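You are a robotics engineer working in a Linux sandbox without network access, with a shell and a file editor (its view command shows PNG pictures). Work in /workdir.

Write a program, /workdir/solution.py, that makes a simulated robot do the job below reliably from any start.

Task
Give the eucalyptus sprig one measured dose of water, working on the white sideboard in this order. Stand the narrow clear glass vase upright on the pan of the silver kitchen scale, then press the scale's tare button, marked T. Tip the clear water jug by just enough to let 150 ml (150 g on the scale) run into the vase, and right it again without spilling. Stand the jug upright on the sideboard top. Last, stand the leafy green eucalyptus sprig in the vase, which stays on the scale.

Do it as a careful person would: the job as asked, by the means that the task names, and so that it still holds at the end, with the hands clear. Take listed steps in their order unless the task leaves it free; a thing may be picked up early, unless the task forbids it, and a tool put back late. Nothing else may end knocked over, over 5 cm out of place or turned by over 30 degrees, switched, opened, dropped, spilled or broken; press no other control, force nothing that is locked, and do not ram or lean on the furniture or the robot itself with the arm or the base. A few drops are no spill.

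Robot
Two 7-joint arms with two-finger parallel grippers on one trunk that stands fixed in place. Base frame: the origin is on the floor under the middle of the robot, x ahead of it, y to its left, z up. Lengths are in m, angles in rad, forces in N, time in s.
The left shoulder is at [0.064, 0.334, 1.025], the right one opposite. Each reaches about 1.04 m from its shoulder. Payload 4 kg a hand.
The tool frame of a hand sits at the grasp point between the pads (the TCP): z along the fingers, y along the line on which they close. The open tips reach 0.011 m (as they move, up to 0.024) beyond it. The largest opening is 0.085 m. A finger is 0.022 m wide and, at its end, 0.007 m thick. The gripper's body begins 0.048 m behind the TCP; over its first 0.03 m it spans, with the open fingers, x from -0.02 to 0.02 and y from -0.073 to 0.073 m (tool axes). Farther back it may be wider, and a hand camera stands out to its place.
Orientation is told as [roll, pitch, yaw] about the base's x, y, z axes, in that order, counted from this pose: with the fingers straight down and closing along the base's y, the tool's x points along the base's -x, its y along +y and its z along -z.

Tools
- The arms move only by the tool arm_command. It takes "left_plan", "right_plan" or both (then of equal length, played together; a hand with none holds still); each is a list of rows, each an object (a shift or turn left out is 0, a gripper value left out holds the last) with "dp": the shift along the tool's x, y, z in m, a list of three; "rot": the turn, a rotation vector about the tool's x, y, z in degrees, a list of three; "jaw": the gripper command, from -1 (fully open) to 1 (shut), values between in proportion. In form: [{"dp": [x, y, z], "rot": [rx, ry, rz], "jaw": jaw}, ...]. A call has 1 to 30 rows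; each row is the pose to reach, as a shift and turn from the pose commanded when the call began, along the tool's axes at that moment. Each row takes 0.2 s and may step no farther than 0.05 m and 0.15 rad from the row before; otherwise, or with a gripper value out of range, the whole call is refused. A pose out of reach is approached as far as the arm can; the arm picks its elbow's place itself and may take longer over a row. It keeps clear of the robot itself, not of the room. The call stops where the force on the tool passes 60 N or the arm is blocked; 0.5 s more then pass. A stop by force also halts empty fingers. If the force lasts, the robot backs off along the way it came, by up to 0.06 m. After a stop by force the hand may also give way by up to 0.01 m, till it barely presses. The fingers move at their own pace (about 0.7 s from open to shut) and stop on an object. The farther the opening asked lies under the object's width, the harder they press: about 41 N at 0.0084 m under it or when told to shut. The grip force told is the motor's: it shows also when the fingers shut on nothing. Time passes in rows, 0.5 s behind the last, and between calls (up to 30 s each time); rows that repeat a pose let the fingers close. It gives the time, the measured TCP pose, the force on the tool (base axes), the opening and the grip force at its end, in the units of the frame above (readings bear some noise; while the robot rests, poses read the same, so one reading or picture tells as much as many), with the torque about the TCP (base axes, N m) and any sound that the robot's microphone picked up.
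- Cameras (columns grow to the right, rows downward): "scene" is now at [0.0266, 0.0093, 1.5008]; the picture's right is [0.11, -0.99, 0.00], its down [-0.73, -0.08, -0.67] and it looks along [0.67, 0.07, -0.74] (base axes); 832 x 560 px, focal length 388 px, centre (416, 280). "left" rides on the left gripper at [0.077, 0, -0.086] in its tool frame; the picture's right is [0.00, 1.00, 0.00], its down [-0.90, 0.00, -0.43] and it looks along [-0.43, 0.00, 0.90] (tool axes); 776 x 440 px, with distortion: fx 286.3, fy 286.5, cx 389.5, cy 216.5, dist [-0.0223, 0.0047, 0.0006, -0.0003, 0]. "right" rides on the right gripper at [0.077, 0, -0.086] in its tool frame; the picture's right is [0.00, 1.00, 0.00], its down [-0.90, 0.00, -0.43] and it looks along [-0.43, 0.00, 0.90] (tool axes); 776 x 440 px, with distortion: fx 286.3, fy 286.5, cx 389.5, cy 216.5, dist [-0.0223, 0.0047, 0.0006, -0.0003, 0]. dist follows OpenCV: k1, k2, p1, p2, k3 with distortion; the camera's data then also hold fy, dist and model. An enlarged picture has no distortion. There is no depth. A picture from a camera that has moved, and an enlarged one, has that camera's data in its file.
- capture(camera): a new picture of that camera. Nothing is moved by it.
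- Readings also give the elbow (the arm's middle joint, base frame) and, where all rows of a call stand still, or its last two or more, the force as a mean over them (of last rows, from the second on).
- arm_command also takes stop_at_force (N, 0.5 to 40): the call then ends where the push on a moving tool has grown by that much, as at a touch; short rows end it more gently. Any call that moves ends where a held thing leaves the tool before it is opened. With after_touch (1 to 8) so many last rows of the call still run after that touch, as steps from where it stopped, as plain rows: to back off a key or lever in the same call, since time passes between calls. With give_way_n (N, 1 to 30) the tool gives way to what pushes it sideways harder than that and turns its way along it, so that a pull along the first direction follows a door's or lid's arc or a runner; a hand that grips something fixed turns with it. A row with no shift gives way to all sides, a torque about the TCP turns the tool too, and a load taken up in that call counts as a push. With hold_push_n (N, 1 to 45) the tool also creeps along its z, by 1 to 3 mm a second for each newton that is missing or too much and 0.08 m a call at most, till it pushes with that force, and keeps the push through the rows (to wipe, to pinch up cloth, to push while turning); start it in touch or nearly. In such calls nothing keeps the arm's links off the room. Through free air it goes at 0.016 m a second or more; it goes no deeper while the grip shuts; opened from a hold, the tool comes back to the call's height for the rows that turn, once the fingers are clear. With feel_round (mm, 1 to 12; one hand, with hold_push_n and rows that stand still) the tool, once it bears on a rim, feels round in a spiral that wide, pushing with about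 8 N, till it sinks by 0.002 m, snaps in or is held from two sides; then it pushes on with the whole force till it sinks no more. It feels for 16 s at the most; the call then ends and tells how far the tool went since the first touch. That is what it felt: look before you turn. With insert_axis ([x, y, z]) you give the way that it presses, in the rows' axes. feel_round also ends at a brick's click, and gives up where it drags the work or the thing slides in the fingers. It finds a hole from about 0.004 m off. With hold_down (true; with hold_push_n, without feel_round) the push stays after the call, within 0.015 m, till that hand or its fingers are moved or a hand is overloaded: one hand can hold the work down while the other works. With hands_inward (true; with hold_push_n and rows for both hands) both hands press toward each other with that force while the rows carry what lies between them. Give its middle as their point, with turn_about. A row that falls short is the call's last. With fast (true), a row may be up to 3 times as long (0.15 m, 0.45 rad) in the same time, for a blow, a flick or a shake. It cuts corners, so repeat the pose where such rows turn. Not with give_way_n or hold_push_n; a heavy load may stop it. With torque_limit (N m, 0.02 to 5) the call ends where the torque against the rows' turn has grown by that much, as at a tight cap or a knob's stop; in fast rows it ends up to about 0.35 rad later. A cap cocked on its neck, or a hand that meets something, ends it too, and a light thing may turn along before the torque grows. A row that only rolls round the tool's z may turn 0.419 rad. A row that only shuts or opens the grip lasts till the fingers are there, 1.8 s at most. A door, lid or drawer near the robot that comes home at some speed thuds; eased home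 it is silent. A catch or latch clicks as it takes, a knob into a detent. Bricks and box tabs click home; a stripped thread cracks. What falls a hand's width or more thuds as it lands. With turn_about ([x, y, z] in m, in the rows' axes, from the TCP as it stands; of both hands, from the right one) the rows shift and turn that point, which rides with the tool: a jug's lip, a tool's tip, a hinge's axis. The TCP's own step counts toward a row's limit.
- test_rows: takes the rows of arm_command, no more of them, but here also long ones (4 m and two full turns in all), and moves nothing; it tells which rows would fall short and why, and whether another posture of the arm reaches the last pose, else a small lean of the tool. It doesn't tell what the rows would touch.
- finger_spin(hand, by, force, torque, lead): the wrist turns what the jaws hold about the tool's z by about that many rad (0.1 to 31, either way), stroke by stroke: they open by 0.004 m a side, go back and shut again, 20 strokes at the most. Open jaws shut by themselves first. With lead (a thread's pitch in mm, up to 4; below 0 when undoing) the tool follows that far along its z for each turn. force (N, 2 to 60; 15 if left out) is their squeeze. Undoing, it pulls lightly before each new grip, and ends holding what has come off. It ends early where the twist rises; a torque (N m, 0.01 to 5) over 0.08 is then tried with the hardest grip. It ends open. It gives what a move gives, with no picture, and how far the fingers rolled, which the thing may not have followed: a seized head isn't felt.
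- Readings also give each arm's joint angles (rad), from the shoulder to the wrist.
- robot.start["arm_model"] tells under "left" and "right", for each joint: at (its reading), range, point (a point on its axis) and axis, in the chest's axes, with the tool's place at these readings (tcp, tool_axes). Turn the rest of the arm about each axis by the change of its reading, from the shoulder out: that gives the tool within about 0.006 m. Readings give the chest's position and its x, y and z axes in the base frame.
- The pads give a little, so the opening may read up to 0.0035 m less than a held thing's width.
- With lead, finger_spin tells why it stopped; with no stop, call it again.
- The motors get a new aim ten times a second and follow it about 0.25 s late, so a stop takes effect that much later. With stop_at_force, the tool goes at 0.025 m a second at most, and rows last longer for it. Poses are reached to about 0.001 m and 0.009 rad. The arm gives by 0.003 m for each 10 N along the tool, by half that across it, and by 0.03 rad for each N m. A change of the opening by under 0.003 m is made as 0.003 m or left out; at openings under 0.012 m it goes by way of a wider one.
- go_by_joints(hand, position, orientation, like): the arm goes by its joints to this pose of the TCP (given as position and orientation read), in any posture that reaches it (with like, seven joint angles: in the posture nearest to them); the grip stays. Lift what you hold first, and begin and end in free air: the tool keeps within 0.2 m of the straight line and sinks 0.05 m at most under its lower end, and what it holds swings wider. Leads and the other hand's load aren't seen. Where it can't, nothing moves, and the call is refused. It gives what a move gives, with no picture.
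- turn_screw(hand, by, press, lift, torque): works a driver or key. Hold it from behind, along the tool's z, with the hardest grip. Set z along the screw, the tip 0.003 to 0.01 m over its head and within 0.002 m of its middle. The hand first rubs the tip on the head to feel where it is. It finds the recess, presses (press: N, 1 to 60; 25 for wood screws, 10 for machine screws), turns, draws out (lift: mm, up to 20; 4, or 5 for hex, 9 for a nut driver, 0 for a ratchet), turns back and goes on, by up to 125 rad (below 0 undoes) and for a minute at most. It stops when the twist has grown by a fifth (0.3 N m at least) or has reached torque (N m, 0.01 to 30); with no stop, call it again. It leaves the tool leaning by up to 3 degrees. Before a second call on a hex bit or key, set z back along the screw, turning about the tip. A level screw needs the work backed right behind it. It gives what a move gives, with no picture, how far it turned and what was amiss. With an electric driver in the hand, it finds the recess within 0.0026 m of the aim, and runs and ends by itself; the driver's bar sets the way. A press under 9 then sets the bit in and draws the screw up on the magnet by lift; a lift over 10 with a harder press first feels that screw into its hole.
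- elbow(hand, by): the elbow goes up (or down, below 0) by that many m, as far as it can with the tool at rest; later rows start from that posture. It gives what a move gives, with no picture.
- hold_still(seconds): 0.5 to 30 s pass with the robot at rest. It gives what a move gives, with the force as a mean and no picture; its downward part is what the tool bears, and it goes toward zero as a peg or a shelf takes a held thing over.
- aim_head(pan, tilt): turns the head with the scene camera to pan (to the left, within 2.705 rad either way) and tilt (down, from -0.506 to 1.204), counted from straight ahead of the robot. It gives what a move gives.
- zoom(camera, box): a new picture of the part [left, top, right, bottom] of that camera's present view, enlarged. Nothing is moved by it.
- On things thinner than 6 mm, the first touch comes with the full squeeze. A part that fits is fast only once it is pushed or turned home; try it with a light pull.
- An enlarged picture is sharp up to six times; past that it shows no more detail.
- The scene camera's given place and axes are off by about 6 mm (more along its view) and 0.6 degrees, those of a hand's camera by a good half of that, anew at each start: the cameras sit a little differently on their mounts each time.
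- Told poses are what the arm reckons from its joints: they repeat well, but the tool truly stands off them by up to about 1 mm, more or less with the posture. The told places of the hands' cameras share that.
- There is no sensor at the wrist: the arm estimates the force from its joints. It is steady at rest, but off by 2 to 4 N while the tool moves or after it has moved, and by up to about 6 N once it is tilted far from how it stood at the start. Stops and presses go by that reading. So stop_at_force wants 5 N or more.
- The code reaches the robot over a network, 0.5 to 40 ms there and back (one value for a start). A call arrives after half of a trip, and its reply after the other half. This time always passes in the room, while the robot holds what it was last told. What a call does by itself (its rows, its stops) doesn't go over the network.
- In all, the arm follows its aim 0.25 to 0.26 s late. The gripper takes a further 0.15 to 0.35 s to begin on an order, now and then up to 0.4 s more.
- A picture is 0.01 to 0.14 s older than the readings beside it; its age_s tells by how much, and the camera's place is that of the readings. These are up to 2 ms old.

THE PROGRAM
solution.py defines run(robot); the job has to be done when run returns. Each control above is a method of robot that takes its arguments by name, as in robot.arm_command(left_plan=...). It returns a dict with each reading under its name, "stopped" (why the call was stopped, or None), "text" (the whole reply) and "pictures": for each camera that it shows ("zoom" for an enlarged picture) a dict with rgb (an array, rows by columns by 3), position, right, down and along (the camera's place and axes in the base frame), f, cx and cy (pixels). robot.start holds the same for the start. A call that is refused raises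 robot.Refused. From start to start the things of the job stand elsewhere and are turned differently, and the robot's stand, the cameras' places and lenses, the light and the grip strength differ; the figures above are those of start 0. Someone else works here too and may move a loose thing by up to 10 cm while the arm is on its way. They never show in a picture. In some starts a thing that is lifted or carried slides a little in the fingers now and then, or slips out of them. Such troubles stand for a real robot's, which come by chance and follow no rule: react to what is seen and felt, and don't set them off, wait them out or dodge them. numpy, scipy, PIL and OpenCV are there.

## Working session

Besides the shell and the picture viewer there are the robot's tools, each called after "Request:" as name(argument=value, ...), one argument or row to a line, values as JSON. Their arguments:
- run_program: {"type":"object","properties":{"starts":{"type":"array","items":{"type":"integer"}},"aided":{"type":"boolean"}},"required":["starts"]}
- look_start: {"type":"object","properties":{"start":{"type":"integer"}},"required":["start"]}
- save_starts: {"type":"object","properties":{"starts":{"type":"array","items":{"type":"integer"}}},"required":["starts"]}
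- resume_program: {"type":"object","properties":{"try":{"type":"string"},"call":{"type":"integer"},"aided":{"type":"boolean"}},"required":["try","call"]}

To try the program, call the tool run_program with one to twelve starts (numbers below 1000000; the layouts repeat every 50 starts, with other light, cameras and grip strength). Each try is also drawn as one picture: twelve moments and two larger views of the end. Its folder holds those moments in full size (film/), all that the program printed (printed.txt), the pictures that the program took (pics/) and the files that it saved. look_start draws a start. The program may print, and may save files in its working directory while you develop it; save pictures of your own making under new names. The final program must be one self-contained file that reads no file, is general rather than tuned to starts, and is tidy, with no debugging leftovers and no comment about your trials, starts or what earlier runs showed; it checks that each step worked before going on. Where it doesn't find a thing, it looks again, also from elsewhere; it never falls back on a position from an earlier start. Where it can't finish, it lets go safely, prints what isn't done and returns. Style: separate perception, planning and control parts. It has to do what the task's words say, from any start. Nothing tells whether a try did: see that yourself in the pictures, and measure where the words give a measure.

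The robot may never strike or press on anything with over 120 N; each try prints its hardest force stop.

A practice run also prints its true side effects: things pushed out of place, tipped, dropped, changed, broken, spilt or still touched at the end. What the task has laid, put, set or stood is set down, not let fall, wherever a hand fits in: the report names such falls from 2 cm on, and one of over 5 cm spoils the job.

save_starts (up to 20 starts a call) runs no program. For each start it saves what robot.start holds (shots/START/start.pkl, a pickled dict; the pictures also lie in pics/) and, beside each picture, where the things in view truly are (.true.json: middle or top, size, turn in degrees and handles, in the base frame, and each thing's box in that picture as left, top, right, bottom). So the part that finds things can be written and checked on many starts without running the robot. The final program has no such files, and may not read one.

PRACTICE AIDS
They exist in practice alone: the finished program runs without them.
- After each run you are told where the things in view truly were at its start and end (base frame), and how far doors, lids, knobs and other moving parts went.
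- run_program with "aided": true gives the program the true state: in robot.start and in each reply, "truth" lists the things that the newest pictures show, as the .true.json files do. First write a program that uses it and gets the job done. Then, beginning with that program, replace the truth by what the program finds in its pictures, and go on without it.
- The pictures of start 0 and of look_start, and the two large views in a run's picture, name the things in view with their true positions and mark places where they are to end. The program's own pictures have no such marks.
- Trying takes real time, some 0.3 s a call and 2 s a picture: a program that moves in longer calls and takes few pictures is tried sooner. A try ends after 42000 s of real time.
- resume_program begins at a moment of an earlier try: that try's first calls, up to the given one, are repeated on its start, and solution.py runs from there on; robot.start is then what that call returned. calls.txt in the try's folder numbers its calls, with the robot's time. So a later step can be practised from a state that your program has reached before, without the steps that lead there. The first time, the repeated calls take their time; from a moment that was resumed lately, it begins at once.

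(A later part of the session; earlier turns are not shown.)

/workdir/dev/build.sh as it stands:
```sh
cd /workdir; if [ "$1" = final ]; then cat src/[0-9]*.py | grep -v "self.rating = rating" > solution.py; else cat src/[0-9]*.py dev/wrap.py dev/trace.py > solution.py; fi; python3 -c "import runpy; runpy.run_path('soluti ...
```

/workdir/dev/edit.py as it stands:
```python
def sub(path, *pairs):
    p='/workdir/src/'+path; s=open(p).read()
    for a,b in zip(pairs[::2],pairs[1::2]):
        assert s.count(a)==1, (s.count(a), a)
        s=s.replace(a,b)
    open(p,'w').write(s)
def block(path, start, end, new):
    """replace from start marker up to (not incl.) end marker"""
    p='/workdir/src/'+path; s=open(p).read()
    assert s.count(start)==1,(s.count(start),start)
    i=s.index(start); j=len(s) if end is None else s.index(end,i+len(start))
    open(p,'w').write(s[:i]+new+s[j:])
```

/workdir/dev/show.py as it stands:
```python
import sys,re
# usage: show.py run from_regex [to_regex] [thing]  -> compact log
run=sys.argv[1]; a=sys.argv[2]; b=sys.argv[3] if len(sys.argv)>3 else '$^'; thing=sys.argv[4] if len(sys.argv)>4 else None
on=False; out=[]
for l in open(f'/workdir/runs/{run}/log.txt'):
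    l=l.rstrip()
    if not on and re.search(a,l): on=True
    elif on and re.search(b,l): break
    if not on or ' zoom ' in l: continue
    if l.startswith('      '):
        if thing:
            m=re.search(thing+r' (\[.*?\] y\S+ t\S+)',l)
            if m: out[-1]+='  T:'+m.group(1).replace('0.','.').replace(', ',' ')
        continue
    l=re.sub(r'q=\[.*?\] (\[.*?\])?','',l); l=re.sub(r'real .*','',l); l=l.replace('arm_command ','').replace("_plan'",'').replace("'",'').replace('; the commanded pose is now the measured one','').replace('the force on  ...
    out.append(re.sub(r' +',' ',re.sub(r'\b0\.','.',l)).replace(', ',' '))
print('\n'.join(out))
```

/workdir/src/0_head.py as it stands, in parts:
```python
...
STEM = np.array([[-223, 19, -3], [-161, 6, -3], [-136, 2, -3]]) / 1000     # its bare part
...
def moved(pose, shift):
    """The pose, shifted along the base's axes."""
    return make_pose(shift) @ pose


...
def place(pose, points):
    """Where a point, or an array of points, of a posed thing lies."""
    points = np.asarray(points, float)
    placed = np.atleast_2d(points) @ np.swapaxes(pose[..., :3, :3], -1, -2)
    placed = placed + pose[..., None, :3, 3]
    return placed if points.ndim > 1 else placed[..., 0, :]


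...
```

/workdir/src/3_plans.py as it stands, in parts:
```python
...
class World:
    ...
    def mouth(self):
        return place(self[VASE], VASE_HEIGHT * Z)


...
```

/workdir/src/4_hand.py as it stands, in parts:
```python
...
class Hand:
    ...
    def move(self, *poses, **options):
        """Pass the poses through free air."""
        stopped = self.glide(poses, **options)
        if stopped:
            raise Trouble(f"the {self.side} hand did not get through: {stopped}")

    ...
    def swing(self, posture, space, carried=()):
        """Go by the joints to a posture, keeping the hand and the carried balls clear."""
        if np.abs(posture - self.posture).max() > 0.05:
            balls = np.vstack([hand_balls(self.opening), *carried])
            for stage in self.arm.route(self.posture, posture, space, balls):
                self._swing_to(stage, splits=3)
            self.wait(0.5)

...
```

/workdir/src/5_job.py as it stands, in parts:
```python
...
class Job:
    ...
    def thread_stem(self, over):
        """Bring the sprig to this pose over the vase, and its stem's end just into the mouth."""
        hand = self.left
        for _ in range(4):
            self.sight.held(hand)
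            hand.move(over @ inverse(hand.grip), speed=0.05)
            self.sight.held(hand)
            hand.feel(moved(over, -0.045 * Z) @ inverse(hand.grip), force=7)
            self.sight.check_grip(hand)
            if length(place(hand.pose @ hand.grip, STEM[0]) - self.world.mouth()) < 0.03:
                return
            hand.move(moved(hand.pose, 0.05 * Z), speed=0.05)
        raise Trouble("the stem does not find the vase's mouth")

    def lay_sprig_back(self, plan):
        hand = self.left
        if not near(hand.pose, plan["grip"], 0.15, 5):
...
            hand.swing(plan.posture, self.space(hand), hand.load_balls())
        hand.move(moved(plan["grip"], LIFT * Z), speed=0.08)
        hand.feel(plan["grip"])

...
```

```bash
cd /workdir && cat > /tmp/e.py <<'E'
exec(open('/workdir/dev/edit.py').read())
sub('5_job.py','''            hand.move(moved(hand.pose, 0.05 * Z), speed=0.05)
            hand.swing(plan.posture''','''            depth = (self.world.mouth() - place(hand.pose @ hand.grip, STEM[0]))[2]
            hand.move(moved(hand.pose, max(depth + 0.04, 0) * Z), speed=0.05)
            hand.swing(plan.posture''')
E
python3 /tmp/e.py && sh dev/build.sh
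```

```text
1753 solution.py
```

Request:
run_program(
  starts=[22,15,26,27,28,29,1,3],
  aided=true,
)

```text
start 22: the program ran to its end; ended at 310 s after 327 calls; force stops 0; side effects: none; picture: runs/032_start22/film.png
truly, at the start (base frame, m): glass vase middle [0.639, -0.224, 0.9], turned 84.0 degrees; kitchen scale pan top [0.738, -0.03, 0.838], turned -90.0 degrees; kitchen scale tare button middle [0.634, -0.085, 0.839], slid to -0.0 (shut 0.0, open 0.002); water jug middle [0.877, 0.188, 0.925], turned 46.0 degrees; sideboard top top [0.812, -0.15, 0.82], turned -90.0 degrees; eucalyptus sprig middle [0.67, 0.277, 0.828], turned 81.0 degrees
truly, at the end (base frame, m): glass vase middle [0.723, -0.023, 0.918], turned 84.0 degrees; kitchen scale pan top [0.738, -0.03, 0.838], turned -90.0 degrees; kitchen scale tare button middle [0.634, -0.085, 0.839], slid to -0.0 (shut 0.0, open 0.002); water jug middle [0.789, 0.218, 0.925], turned 94.0 degrees; sideboard top top [0.812, -0.15, 0.82], turned -90.0 degrees; eucalyptus sprig middle [0.705, -0.01, 0.985], turned -157.0 degrees; press wheel middle [0.8, -0.505, 1.114], turned to 0.0 degrees (shut 0.0, open 2400.0); press platen middle [0.8, -0.5, 0.925], slid to 0.0 (shut 0.0, open 0.06)
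truly, parts that move: kitchen scale tare button slides from 0 (shut) to 2 (open) mm: -0 at the start, -0 to 1.4 on the way, -0 at the end; press wheel turns from 0 (shut) to 2400 (open) degrees: 0 at the start, 0 to 0 on the way, 0 at the end; press platen slides from 0 (shut) to 60 (open) mm: 0 at the start, 0 to 0 on the way, 0 at the end; top sideboard drawer slides from 0 (shut) to 328 (open) mm: 0 at the start, 0 to 0 on the way, 0 at the end; dial turns from 0 (shut) to 355 (open) degrees: 0 at the start, 0 to 0 on the way, 0 at the end; left sideboard door turns from 0 (shut) to 108 (open) degrees: 0 at the start, 0 to 0 on the way, 0 at the end
The vase holds 151 g of water.
The job is done.

start 15: the program ran to its end; ended at 314 s after 384 calls; force stops 0; side effects: none; picture: runs/032_start15/film.png
truly, at the start (base frame, m): glass vase middle [0.704, -0.276, 0.9], turned 55.0 degrees; kitchen scale pan top [0.81, -0.08, 0.838], turned -90.0 degrees; kitchen scale tare button middle [0.706, -0.135, 0.839], slid to -0.0 (shut 0.0, open 0.002); water jug middle [0.786, 0.213, 0.925], turned 129.0 degrees; sideboard top top [0.812, -0.2, 0.82], turned -90.0 degrees; eucalyptus sprig middle [0.767, 0.393, 0.828], turned -7.0 degrees
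truly, at the end (base frame, m): glass vase middle [0.794, -0.077, 0.918], turned 56.0 degrees; kitchen scale pan top [0.81, -0.08, 0.838], turned -90.0 degrees; kitchen scale tare button middle [0.706, -0.135, 0.839], slid to -0.0 (shut 0.0, open 0.002); water jug middle [0.768, 0.251, 0.925], turned 95.0 degrees; sideboard top top [0.812, -0.2, 0.82], turned -90.0 degrees; eucalyptus sprig middle [0.775, -0.064, 0.985], turned -143.0 degrees; press wheel middle [0.8, -0.555, 1.114], turned to 0.0 degrees (shut 0.0, open 2400.0)
truly, parts that move: kitchen scale tare button slides from 0 (shut) to 2 (open) mm: -0 at the start, -0 to 1.5 on the way, -0 at the end; press wheel turns from 0 (shut) to 2400 (open) degrees: 0 at the start, 0 to 0 on the way, 0 at the end; press platen slides from 0 (shut) to 60 (open) mm: 0 at the start, 0 to 0 on the way, 0 at the end; top sideboard drawer slides from 0 (shut) to 328 (open) mm: 0 at the start, 0 to 0 on the way, 0 at the end; dial turns from 0 (shut) to 355 (open) degrees: 0 at the start, 0 to 0 on the way, 0 at the end
The vase holds 153 g of water.
The job is done.

start 26: the program ran to its end; ended at 311 s after 336 calls; force stops 0; side effects: none; picture: runs/032_start26/film.png
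truly, at the start (base frame, m): glass vase middle [0.596, -0.296, 0.9], turned -129.0 degrees; kitchen scale pan top [0.728, -0.071, 0.838], turned -90.0 degrees; kitchen scale tare button middle [0.624, -0.126, 0.839], slid to -0.0 (shut 0.0, open 0.002); water jug middle [0.797, 0.148, 0.925], turned 148.0 degrees; sideboard top top [0.762, -0.25, 0.82], turned -90.0 degrees; eucalyptus sprig middle [0.682, 0.359, 0.828], turned 3.0 degrees
truly, at the end (base frame, m): glass vase middle [0.71, -0.064, 0.918], turned -119.0 degrees; kitchen scale pan top [0.728, -0.071, 0.838], turned -90.0 degrees; kitchen scale tare button middle [0.624, -0.126, 0.839], slid to -0.0 (shut 0.0, open 0.002); water jug middle [0.79, 0.137, 0.925], turned 78.0 degrees; sideboard top top [0.762, -0.25, 0.82], turned -90.0 degrees; eucalyptus sprig middle [0.703, -0.059, 0.987], turned -106.0 degrees; press wheel middle [0.75, -0.605, 1.114], turned to 0.0 degrees (shut 0.0, open 2400.0); press platen middle [0.75, -0.6, 0.925], slid to 0.0 (shut 0.0, open 0.06)
truly, parts that move: kitchen scale tare button slides from 0 (shut) to 2 (open) mm: -0 at the start, -0 to 1.1 on the way, -0 at the end; press wheel turns from 0 (shut) to 2400 (open) degrees: 0 at the start, 0 to 0 on the way, 0 at the end; press platen slides from 0 (shut) to 60 (open) mm: 0 at the start, 0 to 0 on the way, 0 at the end; top sideboard drawer slides from 0 (shut) to 328 (open) mm: 0 at the start, 0 to 0 on the way, 0 at the end; dial turns from 0 (shut) to 355 (open) degrees: 0 at the start, 0 to 0 on the way, 0 at the end
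The vase holds 153 g of water.
The job is done.

start 27: the program ran to its end; ended at 328 s after 347 calls; force stops 0; side effects: none; picture: runs/032_start27/film.png
truly, at the start (base frame, m): glass vase middle [0.666, -0.312, 0.9], turned -90.0 degrees; kitchen scale pan top [0.778, -0.014, 0.838], turned -90.0 degrees; kitchen scale tare button middle [0.674, -0.069, 0.839], slid to -0.0 (shut 0.0, open 0.002); water jug middle [0.877, 0.184, 0.925], turned -22.0 degrees; sideboard top top [0.812, -0.2, 0.82], turned -90.0 degrees; eucalyptus sprig middle [0.763, 0.384, 0.828], turned -180.0 degrees
truly, at the end (base frame, m): glass vase middle [0.764, -0.006, 0.918], turned -95.0 degrees; kitchen scale pan top [0.778, -0.014, 0.838], turned -90.0 degrees; kitchen scale tare button middle [0.674, -0.069, 0.839], slid to -0.0 (shut 0.0, open 0.002); water jug middle [0.796, 0.211, 0.925], turned 96.0 degrees; sideboard top top [0.812, -0.2, 0.82], turned -90.0 degrees; eucalyptus sprig middle [0.756, -0.001, 0.984], turned -134.0 degrees; press wheel middle [0.8, -0.555, 1.114], turned to 0.0 degrees (shut 0.0, open 2400.0)
truly, parts that move: kitchen scale tare button slides from 0 (shut) to 2 (open) mm: -0 at the start, -0 to 1 on the way, -0 at the end; press wheel turns from 0 (shut) to 2400 (open) degrees: 0 at the start, 0 to 0 on the way, 0 at the end; press platen slides from 0 (shut) to 60 (open) mm: 0 at the start, 0 to 0 on the way, 0 at the end; top sideboard drawer slides from 0 (shut) to 328 (open) mm: 0 at the start, 0 to 0 on the way, 0 at the end; dial turns from 0 (shut) to 355 (open) degrees: 0 at the start, 0 to 0 on the way, 0 at the end; left sideboard door turns from 0 (shut) to 108 (open) degrees: 0 at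 the start, 0 to 0 on the way, 0 at the end
The vase holds 147 g of water.
The job is done.

start 28: the program ran to its end; ended at 423 s after 446 calls; force stops 0; side effects: none; picture: runs/032_start28/film.png
truly, at the start (base frame, m): glass vase middle [0.738, -0.304, 0.9], turned 29.0 degrees; kitchen scale pan top [0.796, -0.13, 0.838], turned -90.0 degrees; kitchen scale tare button middle [0.692, -0.185, 0.839], slid to -0.0 (shut 0.0, open 0.002); water jug middle [0.861, 0.072, 0.925], turned -137.0 degrees; sideboard top top [0.862, -0.25, 0.82], turned -90.0 degrees; eucalyptus sprig middle [0.773, 0.235, 0.828], turned -178.0 degrees
truly, at the end (base frame, m): glass vase middle [0.779, -0.123, 0.918], turned 29.0 degrees; kitchen scale pan top [0.796, -0.13, 0.838], turned -90.0 degrees; kitchen scale tare button middle [0.692, -0.185, 0.839], slid to -0.0 (shut 0.0, open 0.002); water jug middle [0.759, 0.049, 0.925], turned 54.0 degrees; sideboard top top [0.862, -0.25, 0.82], turned -90.0 degrees; eucalyptus sprig middle [0.775, -0.12, 0.987], turned -104.0 degrees; press wheel middle [0.85, -0.605, 1.114], turned to 0.0 degrees (shut 0.0, open 2400.0)
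truly, parts that move: kitchen scale tare button slides from 0 (shut) to 2 (open) mm: -0 at the start, -0 to 0.9 on the way, -0 at the end; press wheel turns from 0 (shut) to 2400 (open) degrees: 0 at the start, 0 to 0 on the way, 0 at the end; press platen slides from 0 (shut) to 60 (open) mm: 0 at the start, 0 to 0 on the way, 0 at the end; top sideboard drawer slides from 0 (shut) to 328 (open) mm: 0 at the start, 0 to 0 on the way, 0 at the end; dial turns from 0 (shut) to 355 (open) degrees: 0 at the start, 0 to 0 on the way, 0 at the end; left sideboard door turns from 0 (shut) to 108 (open) degrees: 0 at the start, 0 to 0 on the way, 0 at the end
Trouble: the fingers missed the sprig
The vase holds 151 g of water.
The job is done.

start 29: the program ran to its end; ended at 316 s after 335 calls; force stops 0; side effects: none; picture: runs/032_start29/film.png
truly, at the start (base frame, m): glass vase middle [0.652, -0.189, 0.9], turned 172.0 degrees; kitchen scale pan top [0.719, -0.03, 0.838], turned -90.0 degrees; kitchen scale tare button middle [0.615, -0.085, 0.839], slid to -0.0 (shut 0.0, open 0.002); water jug middle [0.813, 0.162, 0.925], turned 157.0 degrees; sideboard top top [0.812, -0.15, 0.82], turned -90.0 degrees; eucalyptus sprig middle [0.849, 0.309, 0.828], turned -180.0 degrees
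truly, at the end (base frame, m): glass vase middle [0.706, -0.019, 0.918], turned 172.0 degrees; kitchen scale pan top [0.719, -0.03, 0.838], turned -90.0 degrees; kitchen scale tare button middle [0.615, -0.085, 0.839], slid to -0.0 (shut 0.0, open 0.002); water jug middle [0.82, 0.149, 0.925], turned 55.0 degrees; sideboard top top [0.812, -0.15, 0.82], turned -90.0 degrees; eucalyptus sprig middle [0.704, -0.015, 0.987], turned -105.0 degrees; press wheel middle [0.8, -0.505, 1.114], turned to 0.0 degrees (shut 0.0, open 2400.0); press platen middle [0.8, -0.5, 0.925], slid to 0.0 (shut 0.0, open 0.06)
truly, parts that move: kitchen scale tare button slides from 0 (shut) to 2 (open) mm: -0 at the start, -0 to 1.3 on the way, -0 at the end; press wheel turns from 0 (shut) to 2400 (open) degrees: 0 at the start, 0 to 0 on the way, 0 at the end; press platen slides from 0 (shut) to 60 (open) mm: 0 at the start, 0 to 0 on the way, 0 at the end; top sideboard drawer slides from 0 (shut) to 328 (open) mm: 0 at the start, 0 to 0 on the way, 0 at the end; dial turns from 0 (shut) to 355 (open) degrees: 0 at the start, 0 to 0 on the way, 0 at the end; left sideboard door turns from 0 (shut) to 108 (open) degrees: 0 at the start, 0 to 0 on the way, 0 at the end
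The vase holds 152 g of water.
The job is done.

start 1: the program ran to its end; ended at 321 s after 340 calls; force stops 0; side effects: none; picture: runs/032_start1/film.png
truly, at the start (base frame, m): glass vase middle [0.735, -0.222, 0.9], turned -7.0 degrees; kitchen scale pan top [0.778, -0.022, 0.838], turned -90.0 degrees; kitchen scale tare button middle [0.674, -0.077, 0.839], slid to -0.0 (shut 0.0, open 0.002); water jug middle [0.84, 0.18, 0.925], turned -80.0 degrees; sideboard top top [0.812, -0.2, 0.82], turned -90.0 degrees; eucalyptus sprig middle [0.695, 0.319, 0.828], turned 85.0 degrees
truly, at the end (base frame, m): glass vase middle [0.763, -0.013, 0.918], turned -7.0 degrees; kitchen scale pan top [0.778, -0.022, 0.838], turned -90.0 degrees; kitchen scale tare button middle [0.674, -0.077, 0.839], slid to -0.0 (shut 0.0, open 0.002); water jug middle [0.78, 0.174, 0.925], turned 77.0 degrees; sideboard top top [0.812, -0.2, 0.82], turned -90.0 degrees; eucalyptus sprig middle [0.755, -0.009, 0.985], turned -137.0 degrees; press wheel middle [0.8, -0.555, 1.114], turned to 0.0 degrees (shut 0.0, open 2400.0)
truly, parts that move: kitchen scale tare button slides from 0 (shut) to 2 (open) mm: -0 at the start, -0 to 0.8 on the way, -0 at the end; press wheel turns from 0 (shut) to 2400 (open) degrees: 0 at the start, 0 to 0 on the way, 0 at the end; press platen slides from 0 (shut) to 60 (open) mm: 0 at the start, 0 to 0 on the way, 0 at the end; top sideboard drawer slides from 0 (shut) to 328 (open) mm: 0 at the start, 0 to 0 on the way, 0 at the end; dial turns from 0 (shut) to 355 (open) degrees: 0 at the start, 0 to 0 on the way, 0 at the end
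The vase holds 151 g of water.
The job is done.

start 3: the program ran to its end; ended at 321 s after 341 calls; force stops 0; side effects: none; picture: runs/032_start3/film.png
truly, at the start (base frame, m): glass vase middle [0.771, -0.284, 0.9], turned -54.0 degrees; kitchen scale pan top [0.828, -0.085, 0.838], turned -90.0 degrees; kitchen scale tare button middle [0.724, -0.14, 0.839], slid to -0.0 (shut 0.0, open 0.002); water jug middle [0.891, 0.129, 0.925], turned -176.0 degrees; sideboard top top [0.862, -0.25, 0.82], turned -90.0 degrees; eucalyptus sprig middle [0.804, 0.279, 0.828], turned 169.0 degrees
truly, at the end (base frame, m): glass vase middle [0.816, -0.079, 0.918], turned -53.0 degrees; kitchen scale pan top [0.828, -0.085, 0.838], turned -90.0 degrees; kitchen scale tare button middle [0.724, -0.14, 0.839], slid to -0.0 (shut 0.0, open 0.002); water jug middle [0.793, 0.151, 0.925], turned 79.0 degrees; sideboard top top [0.862, -0.25, 0.82], turned -90.0 degrees; eucalyptus sprig middle [0.812, -0.074, 0.987], turned -101.0 degrees; press wheel middle [0.85, -0.605, 1.114], turned to 0.0 degrees (shut 0.0, open 2400.0)
truly, parts that move: kitchen scale tare button slides from 0 (shut) to 2 (open) mm: -0 at the start, -0 to 1.2 on the way, -0 at the end; press wheel turns from 0 (shut) to 2400 (open) degrees: 0 at the start, 0 to 0 on the way, 0 at the end; press platen slides from 0 (shut) to 60 (open) mm: 0 at the start, 0 to 0 on the way, 0 at the end; top sideboard drawer slides from 0 (shut) to 328 (open) mm: 0 at the start, 0 to 0 on the way, 0 at the end; dial turns from 0 (shut) to 355 (open) degrees: 0 at the start, 0 to 0 on the way, 0 at the end; left sideboard door turns from 0 (shut) to 108 (open) degrees: 0 at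 the start, 0 to 0 on the way, 0 at the end
The vase holds 151 g of water.
The job is done.
```

```bash
cd /workdir && python3 dev/sum.py 032; python3 dev/show.py 032_start28 '## stand_sprig' '## look_round' sprig | head -80
```

```text
===== 032_start1
look_round:2 stand_vase:27 tare:50 pour:63 ready_jug:67 turn_jug:68 turn_jug:81 lift_jug:104 let_water_run:131 stand_jug:278 stand_sprig:299 | refused 0
 w 0 4 10 15 28 33 41 50 56 61 70 76 82 89 97 104 110 117 122 125 127 129 133 136 138 140 141 142 139 141 146 149 151 159
 jug n=58 none=0 rmin=0.56 inhand [ -1 -15  -3  -7 -11  -9] [ 5  2  1 -1 -3 -2] lip [-4 10 18 62] [ 1 15 27 82]
 sprig 0.71 end-mouth [ 4. 1. 44.] inhand [ 9. -0. 17.] [-214. -19. 22.]; sprig 0.69 end-mouth [-0. -0. 32.] inhand [ 7. -0. 17.] [-216. -19. 22.]; sprig 0.65 end-mouth [-1. 0. -9.] inhand [ 8. -0. 17.] [-215. -19. 22.]; z ['0.986', '0.985', '0.985', '0.985', '0.985']
===== 032_start15
look_round:2 stand_vase:27 tare:51 pour:64 ready_jug:68 lift_jug:81 let_water_run:104 let_water_run:257 stand_jug:317 stand_sprig:338 | refused 0
 w 0 10 33 41 48 53 68 73 78 83 90 98 106 117 123 125 128 131 133 136 140 143 145 147 148 150 146 147 148 151 153 161
 jug n=78 none=0 rmin=0.6 inhand [ -2 -11  -4 -11 -29 -10] [ 4  2  3 -1  1 -1] lip [-5 10 19 60] [ 1 15 26 79]
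 sprig 0.73 end-mouth [ 2. -0. 29.] inhand [-8. -0. 18.] [-222. -19. -46.]; sprig 0.75 end-mouth [ 2. -1. 40.] inhand [-4. -0. 20.] [-218. -19. -45.]; sprig 0.69 end-mouth [ -2. -0. -15.] inhand [-9. -0. 18.] [-222. -19. -47.]; z ['0.996', '0.985', '0.985', '0.985', '0.985']
===== 032_start22
look_round:2 stand_vase:28 tare:51 pour:64 ready_jug:68 slide_jug:69 lift_jug:95 let_water_run:118 stand_jug:265 stand_sprig:285 | refused 0
 w 0 16 30 42 51 59 65 69 75 81 92 97 104 111 116 127 132 134 137 139 140 138 139 140 142 145 147 148 150 151 159
 jug n=58 none=0 rmin=0.56 inhand [ -1 -11  -5  -7 -18  -8] [ 4  0  0  0 -1 -3] lip [-2  9 19 61] [ 2 14 25 82]
 sprig 0.72 end-mouth [ 1. -1. 31.] inhand [-4. -0. 17.] [-227. -20. 22.]; sprig 0.73 end-mouth [ 1. -1. 35.] inhand [-4. -0. 17.] [-227. -20. 22.]; sprig 0.68 end-mouth [ -2. 1. -12.] inhand [-6. -0. 17.] [-229. -20. 22.]; z ['0.996', '0.985', '0.985', '0.985', '0.985']
===== 032_start26
look_round:2 stand_vase:28 tare:52 pour:65 ready_jug:69 turn_jug:71 lift_jug:96 let_water_run:119 stand_jug:263 stand_sprig:288 | refused 0
 w 0 5 11 17 24 32 41 50 57 62 69 78 91 96 103 110 117 121 126 129 133 136 139 141 142 143 144 141 144 146 151 153 161
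 jug n=57 none=0 rmin=0.6 inhand [ -3  -8  -7  -4 -17  -6] [ 2  0 -2  0  0 -2] lip [-1 10 18 61] [ 3 15 26 78]
 sprig 0.72 end-mouth [ 1. -3. 23.] inhand [-13. -0. 17.] [-233. -18. -17.]; sprig 0.74 end-mouth [-0. 1. 36.] inhand [-12. -0. 17.] [-232. -18. -18.]; sprig 0.69 end-mouth [ 0. 1. -11.] inhand [-13. -0. 17.] [-233. -18. -18.]; z ['1.002', '0.987', '0.987', '0.987', '0.987']
===== 032_start27
look_round:2 stand_vase:29 tare:52 pour:65 ready_jug:69 turn_jug:70 slide_jug:84 lift_jug:113 let_water_run:137 stand_jug:287 stand_sprig:307 | refused 0
 w 0 2 10 17 26 32 39 47 55 63 70 76 87 92 97 106 111 118 124 129 131 134 137 138 139 141 143 145 148 149 147 155
 jug n=59 none=0 rmin=0.6 inhand [  0 -10  -8  -5 -22  -4] [ 7  0  0 -1  0 -1] lip [-3 10 18 61] [ 2 14 27 82]
 sprig 0.67 end-mouth [-2. 1. 42.] inhand [ 8. -0. 17.] [-215. -19. 19.]; sprig 0.67 end-mouth [-0. 0. 35.] inhand [ 8. -0. 17.] [-215. -19. 19.]; sprig 0.64 end-mouth [ 2. -1. -7.] inhand [11. -0. 17.] [-212. -19. 19.]; z ['0.986', '0.984', '0.984', '0.984', '0.984']
===== 032_start28
look_round:2 stand_vase:30 tare:53 pour:66 ready_jug:70 slide_jug:73 turn_jug:88 lift_jug:111 let_water_run:135 stand_jug:321 stand_sprig:349 [stand_sprig: Trouble('the fingers missed the sprig')] look_round:368 let_go:368 stand_vase:397 stand_sprig:397 | refused 1
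 w 0 5 14 17 20 25 32 40 49 56 68 75 80 87 92 95 101 106 112 113 116 120 125 129 133 137 138 139 140 142 139 142 144 146 147 150 151 160
 jug n=71 none=0 rmin=0.49 inhand [  0 -11  -9  -7 -26  -8] [16  5 -1  0  6 -2] lip [-7  6 20 61] [ 0 14 26 82]
 sprig 0.73 end-mouth [ 5. -3. 25.] inhand [-8. 1. 21.] [-227. -18. 66.]; sprig 0.73 end-mouth [-2. 0. 35.] inhand [-8. 1. 21.] [-227. -18. 66.]; sprig 0.70 end-mouth [ -1. 0. -12.] inhand [-10. 1. 21.] [-229. -18. 66.]; z ['1.004', '0.987', '0.987', '0.987', '0.987']
===== 032_start29
look_round:2 stand_vase:28 tare:53 pour:66 ready_jug:71 turn_jug:72 lift_jug:95 let_water_run:118 stand_jug:265 stand_sprig:293 | refused 0
 w 0 9 21 34 40 48 55 61 69 76 83 92 100 108 114 121 125 128 130 133 135 137 139 142 143 144 145 142 144 146 148 151 152 160
 jug n=58 none=0 rmin=0.54 inhand [ -2 -12  -7 -10 -16 -12] [ 2  0 -1  0 -1 -4] lip [-1 10 19 60] [ 3 14 27 82]
 sprig 0.70 end-mouth [ 4. -3. 25.] inhand [-9. 0. 20.] [-226. -20. 67.]; sprig 0.71 end-mouth [ 0. 0. 36.] inhand [-8. 0. 20.] [-226. -20. 67.]; sprig 0.69 end-mouth [ -2. -0. -12.] inhand [-10. 0. 20.] [-228. -20. 67.]; z ['1.002', '0.987', '0.987', '0.987', '0.987']
===== 032_start3
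look_round:2 stand_vase:27 tare:51 pour:64 ready_jug:68 slide_jug:69 turn_jug:82 lift_jug:107 let_water_run:130 stand_jug:277 stand_sprig:298 | refused 0
 w 0 5 17 27 41 49 57 59 64 72 83 90 96 102 109 115 123 129 133 136 134 135 136 138 141 143 146 147 149 150 151 159
 jug n=58 none=0 rmin=0.57 inhand [  1 -11  -4  -5 -19  -5] [5 1 2 0 0 1] lip [-4 11 20 61] [ 0 15 27 78]
 sprig 0.73 end-mouth [ 3. -1. 34.] inhand [-1. 0. 17.] [-224. -18. 23.]; sprig 0.72 end-mouth [-0. -1. 36.] inhand [-1. 0. 17.] [-224. -18. 23.]; sprig 0.70 end-mouth [ -0. 1. -11.] inhand [-2. 0. 17.] [-225. -18. 23.]; z ['0.994', '0.987', '0.987', '0.987', '0.987']
## stand_sprig call 349
## watch call 349
350 t=288.1 {right: 1} p=[.6178 -.2852 1.1084] w=.0852 g=.0 F=[-2.7 -.8 3.0]   T:[.773 .235 .828] y-178.0 t0
 > plan ([watch] .0 [-1.17 1.0 -1.47 1.64 -.1 .66 1.27])
 > glance scale right .03 [793 -131 838] y0 t0.0 r=.55
 > glance vase right .03 [780 -120 838] y0 t0.0 r=.64
353 t=289.8 hold_still {seconds: .8} p=[.7197 .16 1.0815] w=.0427 g=.1 F=[-.5 1.0 -1.5]   T:[.773 .235 .828] y-178.0 t0
 > weight 151 t=289.8
355 t=291.2 hold_still {seconds: .8} p=[.7197 .16 1.0815] w=.0427 g=.0 F=[-.6 1.1 -1.5]   T:[.773 .235 .828] y-178.0 t0
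 > weight 151 t=291.2
357 t=292.6 {left: 1} p=[.7197 .16 1.0815] w=.0641 g=.0 F=[-.4 1.0 -1.6]   T:[.773 .235 .828] y-178.0 t0
 > plan ([grip lifted] .8 [.37 .9 .61 .77 2.68 -1.58 -.21])
358 t=297.8 go_by_joints {hand: left} p=[.7186 .185 1.3302] w=.0641 g=.0 F=[.5 .3 -4.1]   T:[.773 .235 .828] y-178.0 t0
359 t=300.6 go_by_joints {hand: left} p=[.686 .2232 .9738] w=.0641 g=.0 F=[.6 -.5 -2.4]   T:[.773 .235 .828] y-178.0 t0
360 t=301.6 hold_still {seconds: .5} p=[.6851 .2229 .9741] w=.0641 g=.1 F=[.3 .2 -2.0]   T:[.773 .235 .828] y-178.0 t0
 > glance sprig left .03 [687 217 827] y-166 t0.0 r=.57
 > glance sprig left .03 [686 217 827] y-166 t0.0 r=.57
363 t=304.1 {left: 7} p=[.6865 .2169 .8934] w=.0641 g=.0 F=[.6 .0 -.8]   T:[.774 .222 .828] y-178.0 t1
 > glance sprig left .02 [686 214 827] y-166 t0.0 r=.57
365 t=307.3 {left: 12 stop_at_force: 10} p=[.6858 .2181 .8438] w=.0641 g=.1 F=[-.9 1.6 -.5]   T:[.778 .157 .828] y179.0 t0
366 t=308.6 {left: 1} p=[.6858 .2181 .8439] w=.0389 g=.1 F=[-.9 1.8 -.4]   T:[.778 .157 .828] y179.0 t0
367 t=309.8 {left: 1} p=[.6858 .2181 .844] w=.0341 g=.0 F=[-.9 1.7 -.5]   T:[.778 .157 .828] y179.0 t0
368 t=311.0 {left: 1} p=[.6858 .2181 .844] w=.03 g=.1 F=[-1.0 1.7 -.5]   T:[.778 .157 .828] y179.0 t0
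!! stand_sprig: Trouble(the fingers missed the sprig)
```

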